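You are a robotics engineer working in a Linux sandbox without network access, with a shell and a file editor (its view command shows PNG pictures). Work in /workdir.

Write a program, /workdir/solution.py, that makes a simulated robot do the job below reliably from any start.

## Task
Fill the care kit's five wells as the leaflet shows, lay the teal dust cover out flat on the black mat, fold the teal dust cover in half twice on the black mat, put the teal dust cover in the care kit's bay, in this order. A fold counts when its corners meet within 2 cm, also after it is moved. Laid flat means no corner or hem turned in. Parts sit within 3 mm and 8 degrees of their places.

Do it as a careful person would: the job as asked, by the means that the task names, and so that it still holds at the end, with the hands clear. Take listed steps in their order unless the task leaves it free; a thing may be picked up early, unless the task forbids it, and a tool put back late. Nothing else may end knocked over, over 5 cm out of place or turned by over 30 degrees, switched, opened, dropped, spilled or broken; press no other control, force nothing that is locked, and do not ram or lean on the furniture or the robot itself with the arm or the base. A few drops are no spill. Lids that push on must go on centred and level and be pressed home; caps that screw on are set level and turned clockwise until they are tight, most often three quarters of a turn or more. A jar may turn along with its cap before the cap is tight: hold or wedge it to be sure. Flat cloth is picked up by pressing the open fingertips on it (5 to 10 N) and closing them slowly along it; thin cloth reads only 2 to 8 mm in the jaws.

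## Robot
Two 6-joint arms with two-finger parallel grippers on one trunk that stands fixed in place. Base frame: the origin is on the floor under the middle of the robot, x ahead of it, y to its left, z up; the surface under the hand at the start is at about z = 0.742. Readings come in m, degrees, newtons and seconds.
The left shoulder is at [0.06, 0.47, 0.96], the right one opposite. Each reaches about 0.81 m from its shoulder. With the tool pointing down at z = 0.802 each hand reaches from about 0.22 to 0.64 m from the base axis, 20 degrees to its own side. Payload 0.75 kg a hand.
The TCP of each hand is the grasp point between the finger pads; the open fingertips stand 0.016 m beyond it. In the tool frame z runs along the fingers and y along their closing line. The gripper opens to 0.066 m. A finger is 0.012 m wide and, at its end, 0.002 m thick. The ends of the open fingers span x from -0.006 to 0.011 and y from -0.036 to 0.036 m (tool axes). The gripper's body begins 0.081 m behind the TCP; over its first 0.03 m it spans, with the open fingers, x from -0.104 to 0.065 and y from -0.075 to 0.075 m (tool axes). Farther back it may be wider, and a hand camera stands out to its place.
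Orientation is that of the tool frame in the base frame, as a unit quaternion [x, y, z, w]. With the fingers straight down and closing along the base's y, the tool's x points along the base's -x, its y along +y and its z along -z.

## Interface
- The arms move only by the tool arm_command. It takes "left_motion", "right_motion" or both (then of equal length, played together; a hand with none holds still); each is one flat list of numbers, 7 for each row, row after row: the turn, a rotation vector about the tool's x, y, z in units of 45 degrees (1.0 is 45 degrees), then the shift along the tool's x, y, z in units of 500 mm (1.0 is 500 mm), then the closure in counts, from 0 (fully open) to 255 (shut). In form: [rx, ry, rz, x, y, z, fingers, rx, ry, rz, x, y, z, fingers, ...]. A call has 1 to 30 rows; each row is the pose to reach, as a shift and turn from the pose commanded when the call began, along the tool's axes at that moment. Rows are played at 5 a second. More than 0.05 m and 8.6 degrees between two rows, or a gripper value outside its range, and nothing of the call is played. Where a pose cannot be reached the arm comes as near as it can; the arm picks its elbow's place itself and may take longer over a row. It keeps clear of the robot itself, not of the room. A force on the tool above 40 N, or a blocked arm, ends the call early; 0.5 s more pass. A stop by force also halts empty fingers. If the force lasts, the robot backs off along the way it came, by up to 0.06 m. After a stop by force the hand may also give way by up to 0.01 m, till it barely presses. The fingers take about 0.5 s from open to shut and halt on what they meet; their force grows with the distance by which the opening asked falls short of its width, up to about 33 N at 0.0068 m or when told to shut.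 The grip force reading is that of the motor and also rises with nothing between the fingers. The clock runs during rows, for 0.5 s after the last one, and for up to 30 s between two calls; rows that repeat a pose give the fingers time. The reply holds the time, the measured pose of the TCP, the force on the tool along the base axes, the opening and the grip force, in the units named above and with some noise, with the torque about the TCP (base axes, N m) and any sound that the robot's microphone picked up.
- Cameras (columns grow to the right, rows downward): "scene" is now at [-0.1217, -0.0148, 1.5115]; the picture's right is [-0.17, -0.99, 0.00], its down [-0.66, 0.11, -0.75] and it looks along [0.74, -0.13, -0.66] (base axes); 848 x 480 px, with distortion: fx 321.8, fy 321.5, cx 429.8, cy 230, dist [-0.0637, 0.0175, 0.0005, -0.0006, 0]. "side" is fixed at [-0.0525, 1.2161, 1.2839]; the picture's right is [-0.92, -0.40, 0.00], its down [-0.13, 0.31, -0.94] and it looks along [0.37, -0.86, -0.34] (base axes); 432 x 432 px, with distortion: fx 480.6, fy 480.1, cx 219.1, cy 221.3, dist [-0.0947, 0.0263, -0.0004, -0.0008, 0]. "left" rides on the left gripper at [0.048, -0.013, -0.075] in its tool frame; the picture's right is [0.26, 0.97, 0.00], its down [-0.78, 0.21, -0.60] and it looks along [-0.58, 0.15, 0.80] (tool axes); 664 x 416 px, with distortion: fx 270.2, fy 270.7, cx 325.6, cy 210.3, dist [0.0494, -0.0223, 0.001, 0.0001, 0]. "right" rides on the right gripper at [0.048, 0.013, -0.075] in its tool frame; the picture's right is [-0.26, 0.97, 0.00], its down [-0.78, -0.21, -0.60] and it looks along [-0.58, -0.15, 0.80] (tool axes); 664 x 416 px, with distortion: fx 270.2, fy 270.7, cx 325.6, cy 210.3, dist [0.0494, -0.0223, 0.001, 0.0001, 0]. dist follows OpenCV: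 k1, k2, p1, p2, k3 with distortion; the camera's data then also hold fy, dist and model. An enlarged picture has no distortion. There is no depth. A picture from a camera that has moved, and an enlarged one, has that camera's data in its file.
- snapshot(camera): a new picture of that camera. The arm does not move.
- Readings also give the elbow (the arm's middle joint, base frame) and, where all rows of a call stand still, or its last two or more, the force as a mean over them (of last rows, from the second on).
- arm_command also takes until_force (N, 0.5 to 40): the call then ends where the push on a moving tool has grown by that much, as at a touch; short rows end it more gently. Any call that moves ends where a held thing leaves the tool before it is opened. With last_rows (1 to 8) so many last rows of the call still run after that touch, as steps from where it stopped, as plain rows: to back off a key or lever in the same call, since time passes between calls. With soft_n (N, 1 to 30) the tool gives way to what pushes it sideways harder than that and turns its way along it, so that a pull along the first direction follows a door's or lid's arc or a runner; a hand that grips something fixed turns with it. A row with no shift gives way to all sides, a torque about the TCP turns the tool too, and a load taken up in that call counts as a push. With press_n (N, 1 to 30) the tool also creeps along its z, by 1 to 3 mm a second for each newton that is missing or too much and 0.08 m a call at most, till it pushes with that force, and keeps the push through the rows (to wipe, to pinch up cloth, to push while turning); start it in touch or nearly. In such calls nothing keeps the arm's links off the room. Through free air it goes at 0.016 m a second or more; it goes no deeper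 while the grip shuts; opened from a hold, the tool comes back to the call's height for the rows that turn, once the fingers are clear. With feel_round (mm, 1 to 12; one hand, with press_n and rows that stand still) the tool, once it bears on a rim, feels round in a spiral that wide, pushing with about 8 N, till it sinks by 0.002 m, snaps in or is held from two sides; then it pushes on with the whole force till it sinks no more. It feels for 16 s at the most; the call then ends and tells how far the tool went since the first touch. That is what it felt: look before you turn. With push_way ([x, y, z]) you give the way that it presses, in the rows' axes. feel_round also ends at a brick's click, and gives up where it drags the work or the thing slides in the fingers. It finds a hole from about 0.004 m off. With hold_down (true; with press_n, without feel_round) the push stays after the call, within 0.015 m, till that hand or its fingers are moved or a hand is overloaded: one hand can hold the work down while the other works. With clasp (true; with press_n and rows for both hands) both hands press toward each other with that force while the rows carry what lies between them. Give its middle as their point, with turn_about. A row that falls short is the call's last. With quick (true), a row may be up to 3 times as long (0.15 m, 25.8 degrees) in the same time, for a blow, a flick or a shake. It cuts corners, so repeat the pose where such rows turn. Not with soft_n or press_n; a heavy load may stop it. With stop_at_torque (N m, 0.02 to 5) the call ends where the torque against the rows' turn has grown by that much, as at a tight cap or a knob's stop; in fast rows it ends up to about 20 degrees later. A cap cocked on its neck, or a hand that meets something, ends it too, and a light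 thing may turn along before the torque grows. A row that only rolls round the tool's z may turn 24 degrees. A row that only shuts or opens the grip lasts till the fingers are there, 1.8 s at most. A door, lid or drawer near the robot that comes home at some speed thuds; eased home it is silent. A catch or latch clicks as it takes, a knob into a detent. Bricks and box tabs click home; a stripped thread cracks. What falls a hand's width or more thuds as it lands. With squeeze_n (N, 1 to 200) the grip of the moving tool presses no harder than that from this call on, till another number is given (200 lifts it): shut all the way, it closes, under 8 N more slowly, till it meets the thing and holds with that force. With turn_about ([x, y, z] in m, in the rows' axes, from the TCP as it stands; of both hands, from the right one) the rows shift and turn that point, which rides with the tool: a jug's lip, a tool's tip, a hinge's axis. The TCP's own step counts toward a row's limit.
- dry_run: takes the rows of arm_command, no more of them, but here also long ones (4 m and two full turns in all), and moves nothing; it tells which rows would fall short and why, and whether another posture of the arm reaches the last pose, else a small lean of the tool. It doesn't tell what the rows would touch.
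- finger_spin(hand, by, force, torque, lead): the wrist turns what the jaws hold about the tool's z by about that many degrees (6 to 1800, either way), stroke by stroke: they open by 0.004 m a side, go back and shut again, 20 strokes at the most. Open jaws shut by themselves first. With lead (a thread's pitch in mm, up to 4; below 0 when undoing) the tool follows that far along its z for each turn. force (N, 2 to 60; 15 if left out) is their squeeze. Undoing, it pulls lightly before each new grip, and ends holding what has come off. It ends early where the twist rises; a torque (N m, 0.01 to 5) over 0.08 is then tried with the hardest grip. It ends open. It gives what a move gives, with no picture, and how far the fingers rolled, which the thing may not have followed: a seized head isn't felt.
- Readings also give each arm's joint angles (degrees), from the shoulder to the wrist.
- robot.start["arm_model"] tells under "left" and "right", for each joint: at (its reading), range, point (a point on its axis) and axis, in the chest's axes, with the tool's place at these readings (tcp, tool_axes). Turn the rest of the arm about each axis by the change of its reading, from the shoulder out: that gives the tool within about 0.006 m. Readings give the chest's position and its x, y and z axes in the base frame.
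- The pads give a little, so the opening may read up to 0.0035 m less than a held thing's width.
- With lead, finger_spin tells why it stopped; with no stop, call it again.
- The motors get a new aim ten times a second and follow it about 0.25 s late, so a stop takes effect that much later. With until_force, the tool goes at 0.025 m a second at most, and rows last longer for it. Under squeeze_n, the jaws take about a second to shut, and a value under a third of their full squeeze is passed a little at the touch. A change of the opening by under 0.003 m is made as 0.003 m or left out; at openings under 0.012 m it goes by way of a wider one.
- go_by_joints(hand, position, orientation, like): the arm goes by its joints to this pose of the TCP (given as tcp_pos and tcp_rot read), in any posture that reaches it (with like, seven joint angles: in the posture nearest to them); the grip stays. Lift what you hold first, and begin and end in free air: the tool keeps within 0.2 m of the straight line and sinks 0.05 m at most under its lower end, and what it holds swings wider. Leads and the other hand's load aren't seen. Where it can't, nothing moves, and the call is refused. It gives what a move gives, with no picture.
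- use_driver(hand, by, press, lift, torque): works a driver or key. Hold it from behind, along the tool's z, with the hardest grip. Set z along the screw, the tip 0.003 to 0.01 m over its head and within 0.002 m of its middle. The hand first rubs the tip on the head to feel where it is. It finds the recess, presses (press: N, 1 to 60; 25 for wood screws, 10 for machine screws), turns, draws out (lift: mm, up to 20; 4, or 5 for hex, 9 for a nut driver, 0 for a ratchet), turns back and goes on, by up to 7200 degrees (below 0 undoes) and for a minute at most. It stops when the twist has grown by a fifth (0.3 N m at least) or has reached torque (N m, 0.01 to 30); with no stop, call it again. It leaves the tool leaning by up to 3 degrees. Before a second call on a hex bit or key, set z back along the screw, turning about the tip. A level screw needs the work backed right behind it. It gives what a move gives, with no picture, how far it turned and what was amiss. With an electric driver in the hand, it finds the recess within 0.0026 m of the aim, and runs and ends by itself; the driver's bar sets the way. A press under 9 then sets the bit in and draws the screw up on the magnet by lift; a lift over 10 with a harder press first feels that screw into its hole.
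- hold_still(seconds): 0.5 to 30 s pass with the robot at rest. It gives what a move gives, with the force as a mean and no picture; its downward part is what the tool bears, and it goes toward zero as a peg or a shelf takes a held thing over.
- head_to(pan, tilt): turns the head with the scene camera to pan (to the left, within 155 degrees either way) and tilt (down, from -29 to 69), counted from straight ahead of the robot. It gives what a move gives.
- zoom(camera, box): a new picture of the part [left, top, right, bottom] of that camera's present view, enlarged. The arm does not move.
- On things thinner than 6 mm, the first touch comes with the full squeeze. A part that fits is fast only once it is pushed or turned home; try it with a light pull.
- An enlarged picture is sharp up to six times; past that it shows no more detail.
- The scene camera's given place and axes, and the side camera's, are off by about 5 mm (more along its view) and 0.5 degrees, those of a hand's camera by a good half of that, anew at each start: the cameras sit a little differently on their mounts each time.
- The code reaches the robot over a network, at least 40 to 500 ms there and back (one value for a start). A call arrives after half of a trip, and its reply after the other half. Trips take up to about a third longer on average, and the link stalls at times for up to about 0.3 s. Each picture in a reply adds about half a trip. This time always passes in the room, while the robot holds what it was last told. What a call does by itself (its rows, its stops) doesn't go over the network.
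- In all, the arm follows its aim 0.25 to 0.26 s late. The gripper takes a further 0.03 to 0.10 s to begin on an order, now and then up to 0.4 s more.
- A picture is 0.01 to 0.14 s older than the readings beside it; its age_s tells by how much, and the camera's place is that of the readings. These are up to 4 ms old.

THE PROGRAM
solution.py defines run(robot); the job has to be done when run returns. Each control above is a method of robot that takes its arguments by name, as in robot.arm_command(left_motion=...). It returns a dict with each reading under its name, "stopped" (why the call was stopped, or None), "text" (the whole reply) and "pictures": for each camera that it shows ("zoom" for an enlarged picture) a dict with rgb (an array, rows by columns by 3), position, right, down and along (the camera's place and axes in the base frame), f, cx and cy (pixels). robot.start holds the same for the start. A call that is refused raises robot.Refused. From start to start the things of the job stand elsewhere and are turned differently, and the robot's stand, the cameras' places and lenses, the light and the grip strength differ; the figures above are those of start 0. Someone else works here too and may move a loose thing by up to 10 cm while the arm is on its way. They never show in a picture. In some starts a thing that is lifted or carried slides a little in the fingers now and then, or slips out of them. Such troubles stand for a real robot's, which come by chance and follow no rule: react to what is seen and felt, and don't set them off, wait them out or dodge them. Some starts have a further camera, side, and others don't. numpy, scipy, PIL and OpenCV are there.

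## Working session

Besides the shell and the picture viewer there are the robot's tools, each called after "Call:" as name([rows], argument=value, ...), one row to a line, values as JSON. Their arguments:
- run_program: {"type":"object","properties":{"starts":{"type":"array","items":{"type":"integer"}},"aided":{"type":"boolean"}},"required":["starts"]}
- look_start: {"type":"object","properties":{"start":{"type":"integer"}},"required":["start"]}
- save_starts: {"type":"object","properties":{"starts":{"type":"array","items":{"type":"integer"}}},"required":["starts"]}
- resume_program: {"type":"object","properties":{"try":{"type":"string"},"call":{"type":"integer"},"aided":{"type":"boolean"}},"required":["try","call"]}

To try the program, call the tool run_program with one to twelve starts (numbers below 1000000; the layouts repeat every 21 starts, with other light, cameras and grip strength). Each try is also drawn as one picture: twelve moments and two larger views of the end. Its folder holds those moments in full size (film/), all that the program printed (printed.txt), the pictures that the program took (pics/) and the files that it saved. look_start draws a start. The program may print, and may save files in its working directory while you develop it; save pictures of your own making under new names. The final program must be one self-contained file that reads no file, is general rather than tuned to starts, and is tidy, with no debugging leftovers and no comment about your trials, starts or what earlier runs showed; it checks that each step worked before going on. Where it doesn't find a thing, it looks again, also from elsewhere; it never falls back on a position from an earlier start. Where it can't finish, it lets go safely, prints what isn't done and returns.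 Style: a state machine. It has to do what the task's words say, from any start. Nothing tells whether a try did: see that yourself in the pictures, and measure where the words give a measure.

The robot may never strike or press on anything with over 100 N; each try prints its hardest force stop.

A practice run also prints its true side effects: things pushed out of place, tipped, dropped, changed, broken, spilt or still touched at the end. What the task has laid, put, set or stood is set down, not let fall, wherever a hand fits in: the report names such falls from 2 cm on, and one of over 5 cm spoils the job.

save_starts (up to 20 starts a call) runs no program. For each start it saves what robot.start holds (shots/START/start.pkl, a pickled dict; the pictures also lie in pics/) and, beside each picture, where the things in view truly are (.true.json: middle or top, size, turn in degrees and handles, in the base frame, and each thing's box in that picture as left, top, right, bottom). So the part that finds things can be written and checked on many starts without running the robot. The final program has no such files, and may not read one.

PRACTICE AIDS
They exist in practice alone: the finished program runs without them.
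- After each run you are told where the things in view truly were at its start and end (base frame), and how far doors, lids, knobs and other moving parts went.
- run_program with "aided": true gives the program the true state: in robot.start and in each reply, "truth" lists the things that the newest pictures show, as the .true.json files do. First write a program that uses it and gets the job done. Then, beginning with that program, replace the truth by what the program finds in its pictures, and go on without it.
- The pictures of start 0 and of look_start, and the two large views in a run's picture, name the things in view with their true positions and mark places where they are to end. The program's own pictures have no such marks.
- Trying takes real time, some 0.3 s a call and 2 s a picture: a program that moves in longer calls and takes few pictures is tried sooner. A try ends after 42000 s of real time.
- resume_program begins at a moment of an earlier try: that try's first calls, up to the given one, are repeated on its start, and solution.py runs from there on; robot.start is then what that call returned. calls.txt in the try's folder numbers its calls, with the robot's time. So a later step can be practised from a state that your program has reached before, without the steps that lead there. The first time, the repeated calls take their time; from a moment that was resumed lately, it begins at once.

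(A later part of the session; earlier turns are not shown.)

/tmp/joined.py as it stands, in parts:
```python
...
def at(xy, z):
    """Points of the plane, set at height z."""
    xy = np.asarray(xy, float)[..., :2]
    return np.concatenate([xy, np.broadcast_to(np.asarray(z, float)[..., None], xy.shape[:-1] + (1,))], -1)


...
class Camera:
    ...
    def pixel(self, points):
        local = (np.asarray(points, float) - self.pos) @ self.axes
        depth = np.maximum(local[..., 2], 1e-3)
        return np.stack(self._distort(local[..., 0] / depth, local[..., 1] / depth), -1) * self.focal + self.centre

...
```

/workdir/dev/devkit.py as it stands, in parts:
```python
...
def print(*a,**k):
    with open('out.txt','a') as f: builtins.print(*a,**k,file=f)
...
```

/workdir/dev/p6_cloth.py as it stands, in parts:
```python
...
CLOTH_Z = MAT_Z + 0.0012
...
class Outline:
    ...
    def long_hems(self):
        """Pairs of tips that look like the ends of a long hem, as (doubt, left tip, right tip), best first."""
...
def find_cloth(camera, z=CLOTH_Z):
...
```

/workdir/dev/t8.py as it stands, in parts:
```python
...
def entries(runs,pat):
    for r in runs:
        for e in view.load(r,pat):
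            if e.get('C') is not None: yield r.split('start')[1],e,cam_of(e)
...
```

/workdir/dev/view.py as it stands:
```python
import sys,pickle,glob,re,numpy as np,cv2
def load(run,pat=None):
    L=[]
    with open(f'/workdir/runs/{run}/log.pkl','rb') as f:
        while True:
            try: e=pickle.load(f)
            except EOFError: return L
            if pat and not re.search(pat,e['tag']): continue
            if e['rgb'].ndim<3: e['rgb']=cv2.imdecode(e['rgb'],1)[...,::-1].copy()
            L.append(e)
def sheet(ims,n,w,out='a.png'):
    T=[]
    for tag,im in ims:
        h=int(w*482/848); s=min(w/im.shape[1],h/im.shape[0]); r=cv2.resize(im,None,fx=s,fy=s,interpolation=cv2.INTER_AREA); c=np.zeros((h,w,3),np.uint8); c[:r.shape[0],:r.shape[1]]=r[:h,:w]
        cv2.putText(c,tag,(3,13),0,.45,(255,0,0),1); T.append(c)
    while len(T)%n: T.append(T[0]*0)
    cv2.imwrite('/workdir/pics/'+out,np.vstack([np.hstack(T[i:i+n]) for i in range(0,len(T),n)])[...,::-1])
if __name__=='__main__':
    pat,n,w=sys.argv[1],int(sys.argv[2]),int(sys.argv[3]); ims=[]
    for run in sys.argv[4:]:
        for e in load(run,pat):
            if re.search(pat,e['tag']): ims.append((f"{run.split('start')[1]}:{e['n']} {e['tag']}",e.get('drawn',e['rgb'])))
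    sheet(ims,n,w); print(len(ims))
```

View /workdir/pics/a.png

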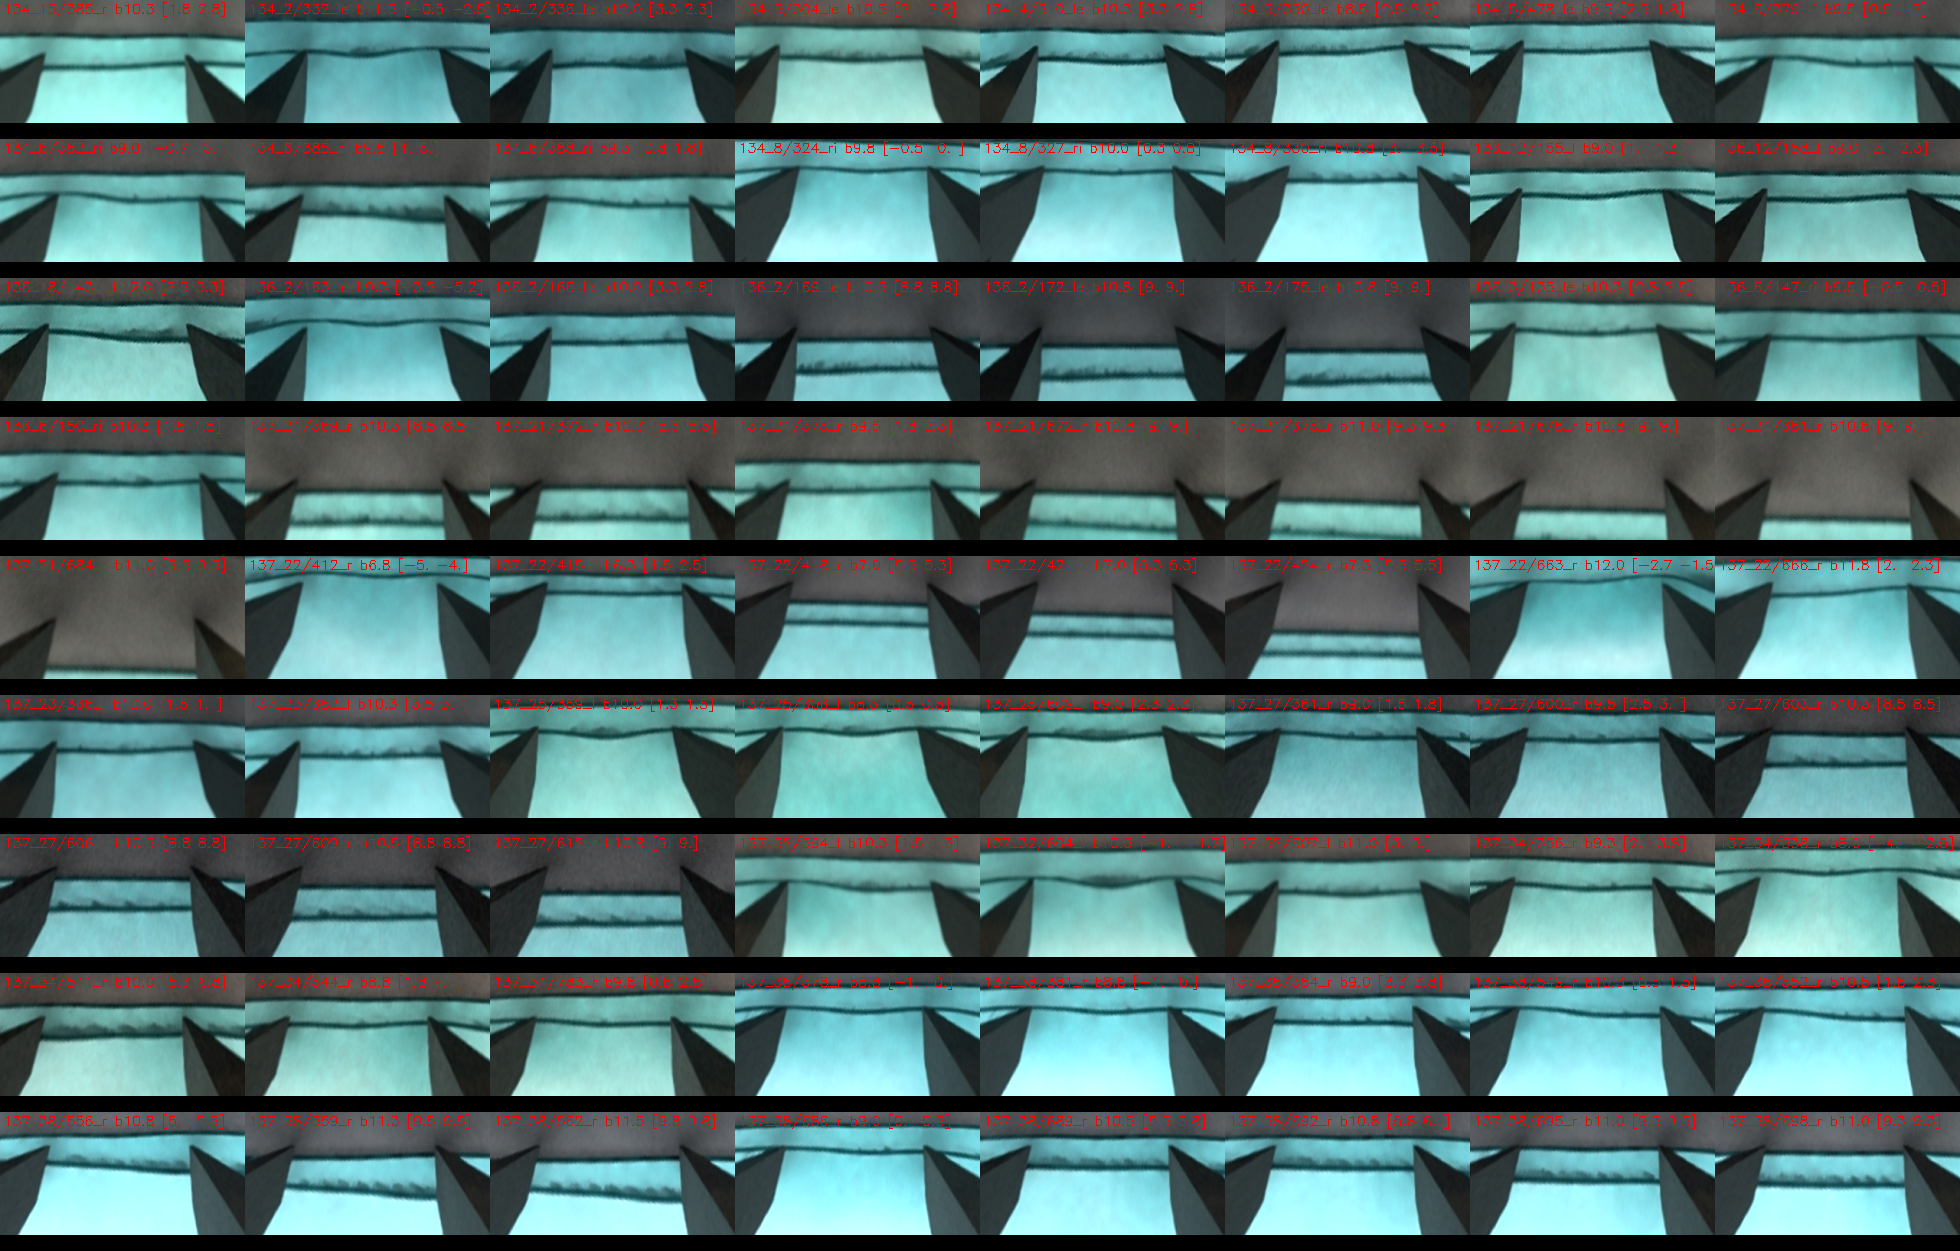

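View /workdir/pics/b.png

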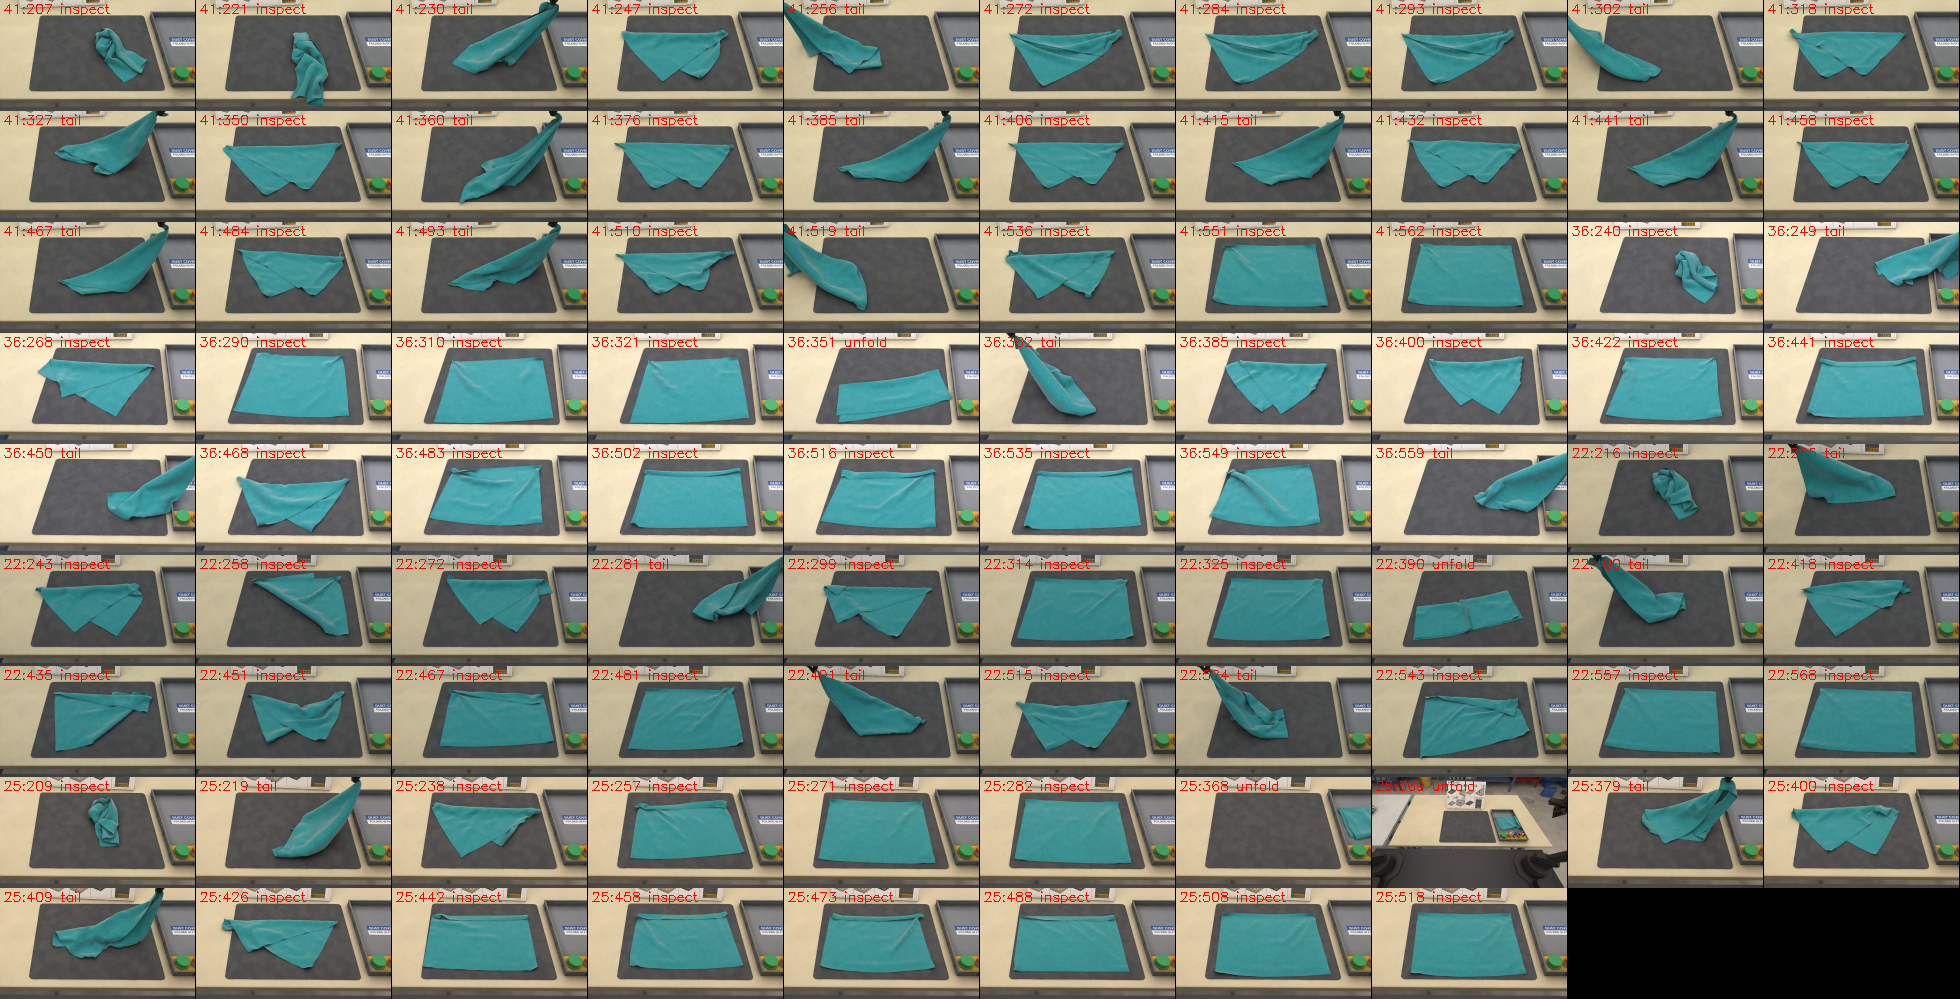

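```bash
cd /workdir/dev; for s in 25 36 41; do echo "## $s"; grep -h "^SEE inspect\|  hems\|stretch" ../runs/137_start$s/out.txt | sed 's/np.float64//g' | awk '/stretch/{last=$2" "$3; next} {if(last)print "      span",last; last=""; print}' | cut -c1-150 | tail -28; done; sed -n 1,10p p6_cloth.py; sed -n 36,136p p6_cloth.py
```

```text
## 25
   hems [(0.34), (3.73)]
      span 0.414 0.4062
SEE inspect 257 open 0.84 top 0.771 [[0.568, 0.126, 0.769], [0.319, 0.124, 0.747], [0.349, -0.311, 0.748], [0.567, -0.276, 0.76]] sides [0.25  0.436 0
   hems [(0.24), (1.59)]
      span 0.422 0.4208
SEE inspect 271 open 0.99 top 0.763 [[0.316, 0.153, 0.75], [0.619, 0.134, 0.763], [0.61, -0.288, 0.756], [0.303, -0.282, 0.743]] sides [0.304 0.422 0.
SEE inspect 282 open 1.00 top 0.755 [[0.314, 0.152, 0.752], [0.623, 0.138, 0.755], [0.615, -0.288, 0.749], [0.303, -0.281, 0.743]] sides [0.309 0.426 
      span 0.481 0.4765
SEE inspect 400 open 0.55 top 0.781 [[0.348, 0.042, 0.757], [0.55, 0.212, 0.744], [0.335, -0.137, 0.751], [0.518, -0.215, 0.744]] sides [0.264 0.41  0
   hems [(1.7), (2.19), (2.2), (2.34), (2.57), (2.66)]
      span 0.485 0.4841
SEE inspect 426 open 0.54 top 0.771 [[0.557, 0.207, 0.766], [0.395, 0.086, 0.751], [0.539, -0.286, 0.769], [0.321, -0.139, 0.761]] sides [0.203 0.399 
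   hems [(0.78)]
      span 0.422 0.4166
SEE inspect 442 open 0.88 top 0.773 [[0.33, 0.169, 0.752], [0.57, 0.131, 0.755], [0.574, -0.266, 0.759], [0.323, -0.259, 0.76]] sides [0.243 0.397 0.2
   hems [(0.68), (1.76), (2.98), (4.19)]
      span 0.422 0.4168
SEE inspect 458 open 0.86 top 0.775 [[0.569, 0.117, 0.775], [0.332, 0.123, 0.75], [0.339, -0.303, 0.748], [0.591, -0.286, 0.766]] sides [0.238 0.426 0
   hems [(0.53), (1.72)]
      span 0.422 0.4114
SEE inspect 473 open 0.85 top 0.767 [[0.33, 0.145, 0.756], [0.574, 0.118, 0.748], [0.58, -0.286, 0.757], [0.326, -0.284, 0.751]] sides [0.246 0.404 0.
   hems [(0.53), (1.64)]
      span 0.422 0.4185
SEE inspect 488 open 0.90 top 0.769 [[0.586, 0.151, 0.769], [0.314, 0.158, 0.746], [0.312, -0.277, 0.743], [0.566, -0.265, 0.761]] sides [0.273 0.435 
   hems [(0.18), (1.81)]
      span 0.422 0.423
SEE inspect 508 open 0.97 top 0.764 [[0.304, 0.134, 0.759], [0.596, 0.133, 0.764], [0.606, -0.289, 0.758], [0.302, -0.296, 0.743]] sides [0.292 0.422 
SEE inspect 518 open 0.97 top 0.757 [[0.3, 0.135, 0.755], [0.606, 0.136, 0.755], [0.61, -0.29, 0.75], [0.305, -0.295, 0.743]] sides [0.306 0.426 0.305
## 36
   hems [(1.21), (1.7), (1.72), (2.57)]
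      span 0.422 0.423
SEE inspect 400 open 0.54 top 0.771 [[0.355, 0.169, 0.748], [0.595, 0.328, 0.749], [0.32, 0.021, 0.743], [0.583, -0.03, 0.746]] sides [0.288 0.412 0.2
   hems [(0.87), (1.53), (3.93)]
      span 0.422 0.4159
SEE inspect 422 open 0.93 top 0.759 [[0.313, 0.354, 0.749], [0.6, 0.346, 0.743], [0.6, -0.076, 0.753], [0.311, -0.08, 0.747]] sides [0.287 0.422 0.289
   hems [(0.32), (1.31)]
      span 0.422 0.4224
SEE inspect 441 open 0.89 top 0.769 [[0.568, 0.34, 0.765], [0.318, 0.331, 0.763], [0.317, -0.103, 0.743], [0.583, -0.086, 0.764]] sides [0.25  0.434 0
   hems [(0.46), (1.14)]
      span 0.485 0.4839
SEE inspect 468 open 0.54 top 0.769 [[0.557, 0.398, 0.749], [0.31, 0.256, 0.762], [0.547, -0.096, 0.749], [0.291, 0.063, 0.743]] sides [0.285 0.425 0.
   hems [(0.95), (2.03)]
      span 0.42 0.4133
SEE inspect 483 open 0.87 top 0.769 [[0.347, 0.362, 0.749], [0.592, 0.33, 0.769], [0.626, -0.074, 0.758], [0.331, -0.069, 0.743]] sides [0.248 0.406 0
   hems [(0.34), (1.76)]
      span 0.422 0.4189
SEE inspect 502 open 0.90 top 0.764 [[0.572, 0.341, 0.751], [0.319, 0.328, 0.761], [0.318, -0.102, 0.745], [0.585, -0.088, 0.76]] sides [0.254 0.43  0
   hems [(0.43), (1.52)]
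      span 0.422 0.4214
SEE inspect 516 open 0.85 top 0.765 [[0.334, 0.364, 0.745], [0.553, 0.332, 0.754], [0.583, -0.091, 0.763], [0.313, -0.072, 0.743]] sides [0.222 0.424 
   hems [(0.22), (0.94)]
      span 0.422 0.4215
SEE inspect 535 open 0.90 top 0.766 [[0.562, 0.338, 0.76], [0.306, 0.323, 0.757], [0.322, -0.109, 0.744], [0.586, -0.087, 0.763]] sides [0.256 0.432 0
   hems [(0.58), (1.54)]
      span 0.403 0.3951
SEE inspect 549 open 0.83 top 0.783 [[0.352, 0.38, 0.75], [0.582, 0.375, 0.749], [0.633, -0.003, 0.762], [0.331, -0.045, 0.743]] sides [0.23  0.382 0.
   hems [(0.26), (2.89), (3.32)]
## 41
   hems []
      span 0.485 0.4848
SEE inspect 350 open 0.59 top 0.766 [[0.566, -0.305, 0.75], [0.326, -0.134, 0.753], [0.54, 0.215, 0.741], [0.302, 0.02, 0.754]] sides [0.295 0.41  0.3
   hems []
      span 0.485 0.4831
SEE inspect 376 open 0.56 top 0.764 [[0.559, -0.301, 0.749], [0.334, -0.136, 0.753], [0.557, 0.217, 0.756], [0.331, 0.035, 0.755]] sides [0.279 0.418 
   hems []
      span 0.485 0.4819
SEE inspect 406 open 0.54 top 0.765 [[0.576, -0.296, 0.755], [0.348, -0.147, 0.753], [0.561, 0.211, 0.753], [0.333, 0.031, 0.755]] sides [0.272 0.417 
   hems []
      span 0.485 0.4816
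SEE inspect 432 open 0.55 top 0.767 [[0.562, -0.312, 0.756], [0.357, -0.145, 0.754], [0.584, 0.183, 0.744], [0.336, 0.017, 0.755]] sides [0.264 0.399 
   hems []
      span 0.485 0.4804
SEE inspect 458 open 0.55 top 0.767 [[0.572, -0.303, 0.759], [0.353, -0.148, 0.754], [0.57, 0.194, 0.748], [0.334, 0.017, 0.755]] sides [0.268 0.405 0
   hems []
      span 0.485 0.4819
SEE inspect 484 open 0.54 top 0.773 [[0.565, -0.312, 0.76], [0.35, -0.16, 0.754], [0.598, 0.158, 0.746], [0.343, 0.014, 0.756]] sides [0.263 0.403 0.2
   hems []
      span 0.485 0.4825
SEE inspect 510 open 0.49 top 0.774 [[0.574, -0.31, 0.763], [0.373, -0.15, 0.753], [0.565, 0.216, 0.747], [0.354, 0.014, 0.754]] sides [0.257 0.413 0.
   hems []
      span 0.485 0.4843
SEE inspect 536 open 0.53 top 0.772 [[0.342, -0.132, 0.743], [0.567, -0.265, 0.762], [0.335, 0.065, 0.749], [0.575, 0.192, 0.764]] sides [0.262 0.404 
   hems [(0.46), (1.46), (3.45), (4.04)]
      span 0.421 0.4101
SEE inspect 551 open 0.96 top 0.767 [[0.306, -0.283, 0.743], [0.614, -0.293, 0.76], [0.599, 0.132, 0.767], [0.327, 0.14, 0.755]] sides [0.309 0.425 0.
SEE inspect 562 open 0.97 top 0.759 [[0.308, -0.282, 0.743], [0.616, -0.294, 0.748], [0.629, 0.129, 0.744], [0.323, 0.145, 0.753]] sides [0.308 0.423 

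# ---------------------------------------------------------------- seeing the cloth

CLOTH = np.array([0.30, 0.44])  # along x and y, once it is laid out
STRIP, PACKET = CLOTH / [2, 1], CLOTH / 2
HEM_SPAN, DIAGONAL_SPAN = 0.422, 0.485  # between two pinches, when the cloth is taut
CLOTH_Z = MAT_Z + 0.0012

Tip = collections.namedtuple("Tip", "point inward angle clutter")

            points = points[::-1]
        closed = np.vstack([points, points[:1]])
        run = np.r_[0, np.cumsum(length(np.diff(closed, axis=0)))]
        marks = np.arange(0, run[-1], 0.001)
        self.points = np.c_[np.interp(marks, run, closed[:, 0]), np.interp(marks, run, closed[:, 1])]
        self.area = cv2.contourArea(points.astype(np.float32))
        self.grid = Grid(points.min(0) - 0.06, points.max(0) + 0.06, 0.001)
        self.mask = self.grid.fill(points)
        self.centre = self.grid.xy[self.mask].mean(0)
        self.depth = self.grid.cell * (ndimage.distance_transform_edt(self.mask) - ndimage.distance_transform_edt(~self.mask))
        seen = cv2.fillPoly(np.zeros(camera.rgb.shape[:2], np.uint8), [contour.astype(np.int32)], 1)
        self.lines = self.grid.view(camera, z, dark_lines(camera, seen))
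        self.tips = self.find_tips()

    def inside(self, xy):
        """How far inside the silhouette these points lie; below zero outside."""
        return self.grid.read(self.depth, xy, -0.06, 1)

    def find_tips(self):
        """The places where the silhouette comes to a point."""
        def opening_angle(reach):
            ahead, behind = (np.roll(self.points, k, 0) - self.points for k in (-reach, reach))
            angle = np.arctan2((normal_of(ahead) * behind).sum(1), (ahead * behind).sum(1)) % (2 * np.pi)
            return np.degrees(angle), unit(unit(ahead) + unit(behind))

        wide, inward = opening_angle(25)
        angle = 0.6 * wide + 0.4 * opening_angle(8)[0]
        tips = []
        for i in np.flatnonzero((angle == ndimage.minimum_filter1d(angle, 51, mode="wrap")) & (angle < 150)):
            near = self.mask & (length(self.grid.xy - self.points[i]) < 0.035)
            tips.append(Tip(self.points[i], inward[i], angle[i], float(self.lines[near].mean()) if near.any() else 1.0))
        return tips

    def hem_between(self, start, end):
        """The likeliest hem from one point to another: the share of it that shows, and its length."""
        along, offsets = np.linspace(start, end, int(length(end - start) / 0.004)), np.arange(-0.06, 0.0601, 0.002)
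        step = length(along[1] - along[0])
        places = along[:, None] + offsets[:, None] * normal_of(unit(end - start))
        shows = np.maximum(self.grid.read(self.lines, places, 0.0, 1), abs(self.inside(places)) < 0.003)
        moves = np.arange(-2, 3)
        detour = 2 * (np.hypot(1, moves * 0.002 / step) - 1)
        cost, origins = abs(offsets) * 1000, []
        for row in shows[1:]:
            options = np.array([np.roll(np.r_[cost, [1e3] * 2], move)[:-2] for move in moves]) + detour[:, None]
            origins.append(moves[options.argmin(0)])
            cost = options.min(0) + 1 - row
        path = [int(np.argmin(cost + abs(offsets) * 1000))]
        for origin in reversed(origins):
            path.append(path[-1] - origin[path[-1]])
        path = np.array(path[::-1])
        rise = np.diff(ndimage.gaussian_filter1d(offsets[path], 2, mode="nearest"))
        return float(shows[np.arange(len(path)), path].mean()), float(np.hypot(step, rise).sum())

    def long_hems(self):
        """Pairs of tips that look like the ends of a long hem, as (doubt, left tip, right tip), best first."""
        found = []
        for one, two in itertools.combinations([tip for tip in self.tips if tip.angle < 135], 2):
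            if CLOTH[1] - 0.09 < length(one.point - two.point) < CLOTH[1] + 0.025:
                share, span = self.hem_between(one.point, two.point)
                ends = sum(2 * tip.clutter + max(0.0, tip.angle - 100) / 100 for tip in (one, two))
                far_side = (one.point[0] + two.point[0]) / 2 > self.centre[0] + 0.02
                doubt = 4 * (1 - share) + 20 * max(0.0, abs(span - CLOTH[1] + 0.005) - 0.01) + ends + 0.3 * far_side
                found.append((doubt, *sorted((one, two), key=lambda tip: -tip.point[1])))
        return sorted(found, key=lambda hem: hem[0])

    def box(self):
        """Corners of the tightest rectangle: near left, far left, far right, near right."""
        corners = cv2.boxPoints(cv2.minAreaRect(self.points.astype(np.float32))).astype(float)
        return corners[[np.argmax(corners @ way(direction)) for direction in (135, 45, -45, -135)]]

    def rectangle(self):
        """Middle of the tightest rectangle, the direction of its long sides, and its width and length."""
        middle, sides, turn = cv2.minAreaRect(self.points.astype(np.float32))
        return np.array(middle), way(turn if sides[0] > sides[1] else turn + 90), np.sort(sides)

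    def edge(self, point, direction):
        """Where the silhouette ends along the direction, near this point."""
        steps = np.arange(-0.05, 0.05, 0.0005)
        within = steps[self.inside(point + steps[:, None] * direction) > 0]
        if not len(within):
            raise Trouble("the dust cover does not lie as it should")
        return point + direction * within.max()

    def corners(self):
        """The silhouette's outermost points toward the corners of its box."""
        box = self.box()
        outward = unit(box - np.roll(box, 1, 0)) + unit(box - np.roll(box, -1, 0))
        return self.points[np.argmax(self.points @ outward.T, 0)]

    def hem_corners(self):
        """The corners as the hems near them point to them; a curled tip does not mislead here."""
        box = self.box()
        ways = np.stack([unit(box - np.roll(box, turn, 0)) for turn in (1, -1)], 1)
        return np.array([sum(out * (self.edge(corner - 0.055 * other, out) @ out) for out, other in (pair, pair[::-1]))
                         for corner, pair in zip(self.corners(), ways)])

    def tip_at(self, point):
        near = self.grid.xy[self.mask & (length(self.grid.xy - point) < 0.035)]
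        return Tip(point, unit(near.mean(0) - point), 360 * len(near) * self.grid.cell ** 2 / (math.pi * 0.035 ** 2), 0.0)

    def bite(self, spot, jaw_way, widest):
```

```bash
cd /workdir/dev; cat t8.py | head -20; cat > t11.py <<'E'
from t8 import *
ims=[]
for s,e,cam in entries(['137_start41'],'inspect'):
    c=find_cloth(cam); print(e['n'],round(c.area,3),[(t.point.round(3).tolist(),round(t.angle)) for t in c.tips if t.angle<140],[round(h[0],2) for h in c.long_hems()])
    if e['n'] in(350,376,432):
        im=cam.rgb.copy(); cv2.polylines(im,[cam.pixel(at(c.points,CLOTH_Z)).astype(np.int32)],True,(255,0,0)); ims.append((str(e['n']),im))
for s,e,cam in entries(['137_start25','137_start36'],'inspect'):
    if e['n'] in(442,458,473,422,441,502): ims.append((str(e['n']),cam.rgb))
from view import sheet
sheet(ims,3,650)
E
python3 t11.py
```

```text
import sys,glob,view,cv2,numpy as np
src=''.join(open(f).read() for f in sorted(glob.glob('p[1-7]*.py'))); exec(src)
def hook(*a): pass
def cam_of(e):
    c=Camera.__new__(Camera); c.__dict__.update(e); return c
def entries(runs,pat):
    for r in runs:
        for e in view.load(r,pat):
            if e.get('C') is not None: yield r.split('start')[1],e,cam_of(e)
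if __name__=='__main__':
    runs=[d.split('/')[-1] for d in sorted(glob.glob('/workdir/runs/123_*'))]; T=[]; seen=set()
    for s,e,cam in entries(runs,sys.argv[1]):
        if s in seen: continue
        seen.add(s); C=e['C']; c=C[:,:2].mean(0); g=Grid(c-.06,c+.06,.0004); z=.748
        im=g.view(cam,z); L=g.view(cam,z,dark_lines(cam,teal(cam))); im2=np.repeat((255-255*L)[...,None],3,2).astype(np.uint8); im2[g.view(cam,z,teal(cam).astype(np.uint8))==0]=200
        k=0 if e['far']=='left' else 2
        for i,p in enumerate(C):
            q=g.index(cam.ground(cam.pixel(p),z)); cv2.circle(im2,(int(q[1]),int(q[0])),2,(255,0,0) if i==k else (0,0,255),-1)
        cv2.putText(im,s,(3,13),0,.45,(255,0,0),1); T.append(np.hstack([im,im2])[:300,:600])
    T=[cv2.resize(t,(600,300)) for t in T]
```

```bash
cd /workdir/dev; sed -i "s/if e.get('C') is not None: yield/if e.get('C') is not None or e['tag']=='inspect': yield/" t8.py; python3 t11.py
```

```text
207 0.029 [([0.589, -0.116], 118), ([0.447, -0.095], 131), ([0.314, -0.18], 102), ([0.356, -0.253], 139), ([0.415, -0.286], 99), ([0.525, -0.19], 64), ([0.588, -0.152], 126)] []
221 0.033 [([0.566, -0.138], 58), ([0.553, -0.14], 133), ([0.553, -0.098], 117), ([0.253, -0.07], 63), ([0.229, -0.127], 127), ([0.221, -0.175], 110)] []
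247 0.076 [([0.57, 0.182], 87), ([0.319, 0.004], 106), ([0.335, -0.144], 138), ([0.559, -0.287], 121)] [np.float64(2.09)]
272 0.073 [([0.556, 0.202], 62), ([0.302, 0.049], 132), ([0.587, -0.289], 100)] [np.float64(1.06)]
284 0.073 [([0.556, 0.201], 65), ([0.587, -0.288], 93)] []
293 0.073 [([0.574, -0.247], 131), ([0.556, 0.201], 65), ([0.585, -0.29], 95)] [np.float64(2.14)]
318 0.077 [([0.336, 0.047], 138), ([0.56, -0.292], 79), ([0.587, 0.217], 77)] []
350 0.081 [([0.537, 0.213], 111), ([0.308, 0.022], 137), ([0.333, -0.141], 139), ([0.572, -0.31], 70)] []
376 0.078 [([0.567, 0.218], 48), ([0.339, -0.134], 138), ([0.564, -0.303], 94)] []
406 0.075 [([0.566, 0.21], 30), ([0.354, -0.147], 140), ([0.547, -0.297], 136), ([0.587, -0.299], 67)] []
432 0.077 [([0.587, 0.177], 49), ([0.342, 0.011], 140), ([0.363, -0.153], 138), ([0.574, -0.317], 74)] []
458 0.076 [([0.575, 0.191], 39), ([0.339, 0.011], 135), ([0.36, -0.156], 137), ([0.585, -0.305], 51)] []
484 0.075 [([0.599, 0.153], 42), ([0.355, -0.169], 138), ([0.575, -0.311], 48)] [np.float64(1.79)]
510 0.066 [([0.567, 0.212], 42), ([0.361, 0.019], 138), ([0.593, -0.317], 78)] []
536 0.076 [([0.59, 0.21], 80), ([0.34, 0.067], 104), ([0.343, -0.121], 100), ([0.589, -0.268], 70), ([0.585, 0.166], 132)] [np.float64(0.5), np.float64(1.57), np.float64(3.54), np.float64(4.07)]
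551 0.135 [([0.621, 0.136], 67), ([0.342, 0.148], 134), ([0.309, -0.282], 106), ([0.632, -0.297], 85)] [np.float64(0.72), np.float64(1.77)]
562 0.135 [([0.63, 0.126], 117), ([0.329, 0.148], 122), ([0.31, -0.281], 109), ([0.622, -0.293], 110)] [np.float64(0.65), np.float64(1.18)]
```

View /workdir/pics/a.png

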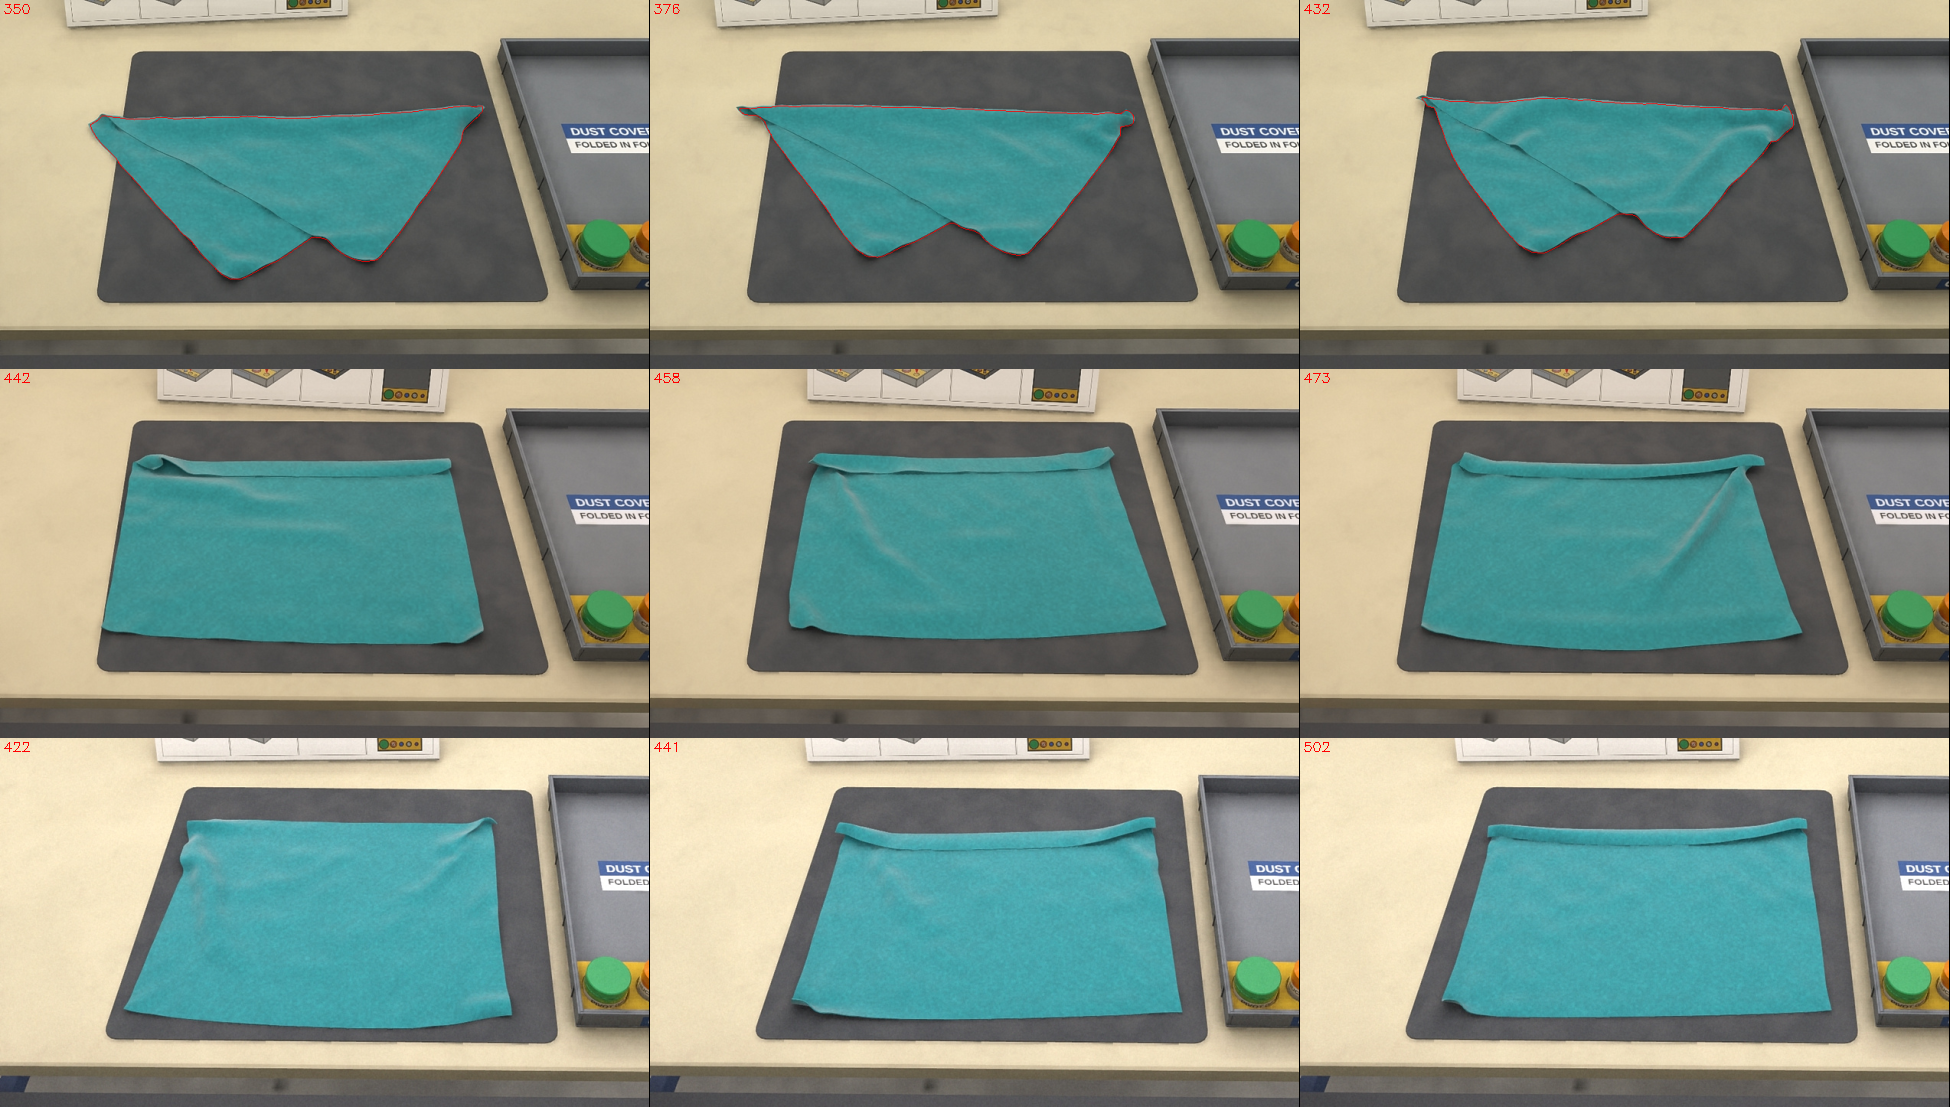

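```bash
cd /workdir/dev; head -30 mock52.py | cut -c1-220; grep -n "class Arm" -A16 p2_arm.py; grep -n "def resumed" -A16 devkit.py | cut -c1-200; grep -n "def ckpt" -A10 devkit.py | cut -c1-200;  grep -h -A12 "SEE inspect 442" ../runs/137_start25/out.txt | cut -c1-220
```

```text
from mock47 import *
exec(sys.argv[2],G)
import builtins
G['finger_lead']=lambda *a:np.array([.0026]); G['hem_band']=lambda cam,near,out:(near,.008); B=itertools.cycle([0,.008,.008]); Job.see_bare=lambda s,*a:dict.fromkeys(HANDS,next(B)); G['FOUR_LAYERS']=0
G['hook']=lambda *a: a[:2] in(('note','handover'),('note','swerve')) and builtins.print('  ',a[1:])
for n in eval(sys.argv[1]):
    m,job,c=real(n); print('=====',n,c,job.mat.centre); x,y=job.mat.centre
    job.cloth=find_cloth(top_camera(rect(x-.165,x+.135,y-.215,y+.225),c)); state='fold_once'
    def see(tag):
        s=SIDE[job.far]
        if tag=='strip': t=G['CREASE_AT']*[1,s]; e=way(180+s*G['STRIP_TURN']); n=normal_of(e)*.22; e=e*.148
        else: t=G['PACKET_FROM']+[abs(way(job.spine_way()))@[.22,.075],.04*way(job.spine_way())[1]]; e=way(job.spine_way()+180)*.215; n=way(job.spine_way()+90)*.075; print('  packet on mat',abs(job.mat.local(np.array([t+
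        return find_cloth(top_camera(np.array([t+n,t-n,t-n+e,t+n+e]),c))
    job.see_cloth=see
    while state:
        try:
            k0=len(m.trace); s0=state; state=getattr(job,state)(); print('  ',s0,report(m,job,k0)); len(sys.argv)>3 and s0==sys.argv[3] and print([round(1e3*between_hands(*[job.rig[h].true_chain(r[h])[:2] for h in HANDS]
        except Trouble as e: print('  ',s0,'TROUBLE',e); break
        except Exception: traceback.print_exc(limit=-4); break
9:class Arm:
10-    """Kinematics of one arm, as its motors read it and as it truly stands.
11-
12-    The fit holds: six joint offsets, a turn and a shift of the arm's foot, a turn and a shift of the
13-    hand camera on its mount, and the flex of elbow and wrist under the arm's weight.
14-    """
15-
16-    FIT_MEAN = np.r_[np.zeros(18), -0.001, -0.002]
17-    FIT_SPREAD = np.r_[[0.02, 0.01, 0.01, 0.06, 0.02, 0.02], [0.008] * 3, [0.008] * 3, [0.004] * 3, [0.002] * 3,
18-                       0.0005, 0.001]
19-
20-    def __init__(self, name, start):
21-        model, chest = start["arm_model"][name], np.array(start["chest position"], float)
22-        frame = np.array(start["chest axes"], float).T
23-        self.name = name
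24-        self.zero = np.radians(np.array(model["at"], float)[JOINTS])
25-        self.limits = np.radians(np.array(model["range"], float)[JOINTS])
44:def resumed(robot):
45-    st=robot.start; key=np.r_[st['t'],st['left_tcp_pos'],st['right_tcp_pos']]; best=None
46-    for fn in glob.glob('/workdir/runs/*/ckpt_*.pkl'):
47-        d=pickle.load(open(fn,'rb')); e=abs(d['key']-key)@np.r_[.01,np.ones(6)]
48-        if best is None or e<best[0]: best=e,fn,d
49-    print('resumed from',best[:2]); job=loads(best[2]['blob']); spy=Spy(robot); spy.n=best[2]['n']; job.rig.robot=spy; job.rig.note(dict(st,stopped=None)); job.kw=best[2]['kw']
50-    return spy,job,job.rig
51-def use_cal(job,fn):
52-    d=pickle.load(open(fn,'rb')); rig=job.rig
53-    for h in HANDS: rig[h].fit=d[h]
54-    job.mat=Mat(*d['mat']); rig.head_turn,rig.head_shift=d['head']; rig.look('scene')
55-def quick_setup(robot):
56-    if robot.start['t']>0: return resumed(robot)
57-    spy=Spy(robot); job=Job(spy); rig=job.rig; fn='/workdir/dev/cache/cal_%s.pkl'%start_key(robot)
58-    job.survey()
59-    if os.path.exists(fn): use_cal(job,fn)
60-    else:
31:def ckpt(job,**kw):
32-    rig=job.rig; spy=rig.robot; rig.robot=None; head=rig.head
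33-    if head is not None: rig.head=copy.copy(head); rig.head.rgb=None
34-    with open('ckpt_%d.pkl'%spy.n,'wb') as f: pickle.dump(dict(key=np.r_[spy.t,spy.last['left_tcp_pos'],spy.last['right_tcp_pos']],n=spy.n,blob=dumps(job),kw=kw),f)
35-    rig.robot=spy; rig.head=head
36-class _P(pickle.Pickler):
37-    def persistent_id(s,o):
38-        if isinstance(o,type) and globals().get(o.__name__) is o and o.__module__==Job.__module__: return o.__name__
39-class _U(pickle.Unpickler):
40-    def persistent_load(s,n): return globals()[n]
41-def dumps(o):
SEE inspect 442 open 0.88 top 0.773 [[0.33, 0.169, 0.752], [0.57, 0.131, 0.755], [0.574, -0.266, 0.759], [0.323, -0.259, 0.76]] sides [0.243 0.397 0.251 0.428] diag [0.499 0.462] area 0.1207
   hems [np.float64(0.68), np.float64(1.76), np.float64(2.98), np.float64(4.19)]
== STATE lay_out 447 t 1016 21:04:32
   stretch 0.392 0.3899 [  8.1 -15.9   5.5] [10.3  9.6  6.2]
   stretch 0.412 0.4064 [  8.  -17.8   4.8] [ 9.6 11.1  6.3]
   stretch 0.422 0.4168 [  9.  -16.3   5.8] [ 9.2 10.6  6.6]
HUNG open 0.11 top 1.038 [[0.199, 0.134, 1.032], [0.227, 0.101, 0.77], [0.219, -0.297, 0.755], [0.205, -0.305, 1.021]] sides [0.266 0.398 0.266 0.439] diag [0.513 0.478] [0.0019, 0.0021]
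LAID [([-0.0, 3.0, 21.0], 1.9), ([-1.0, 19.0, 10.0], 2.1)]
== STATE inspect 456 t 1037 21:05:23
SEE inspect 458 open 0.86 top 0.775 [[0.569, 0.117, 0.775], [0.332, 0.123, 0.75], [0.339, -0.303, 0.748], [0.591, -0.286, 0.766]] sides [0.238 0.426 0.253 0.404] diag [0.48  0.484] area 0.1185
   hems [np.float64(0.53), np.float64(1.72)]
== STATE lay_out 463 t 1064 21:06:13
   stretch 0.406 0.402 [  9.2 -16.4   5.9] [10.8 10.3  6.7]
```

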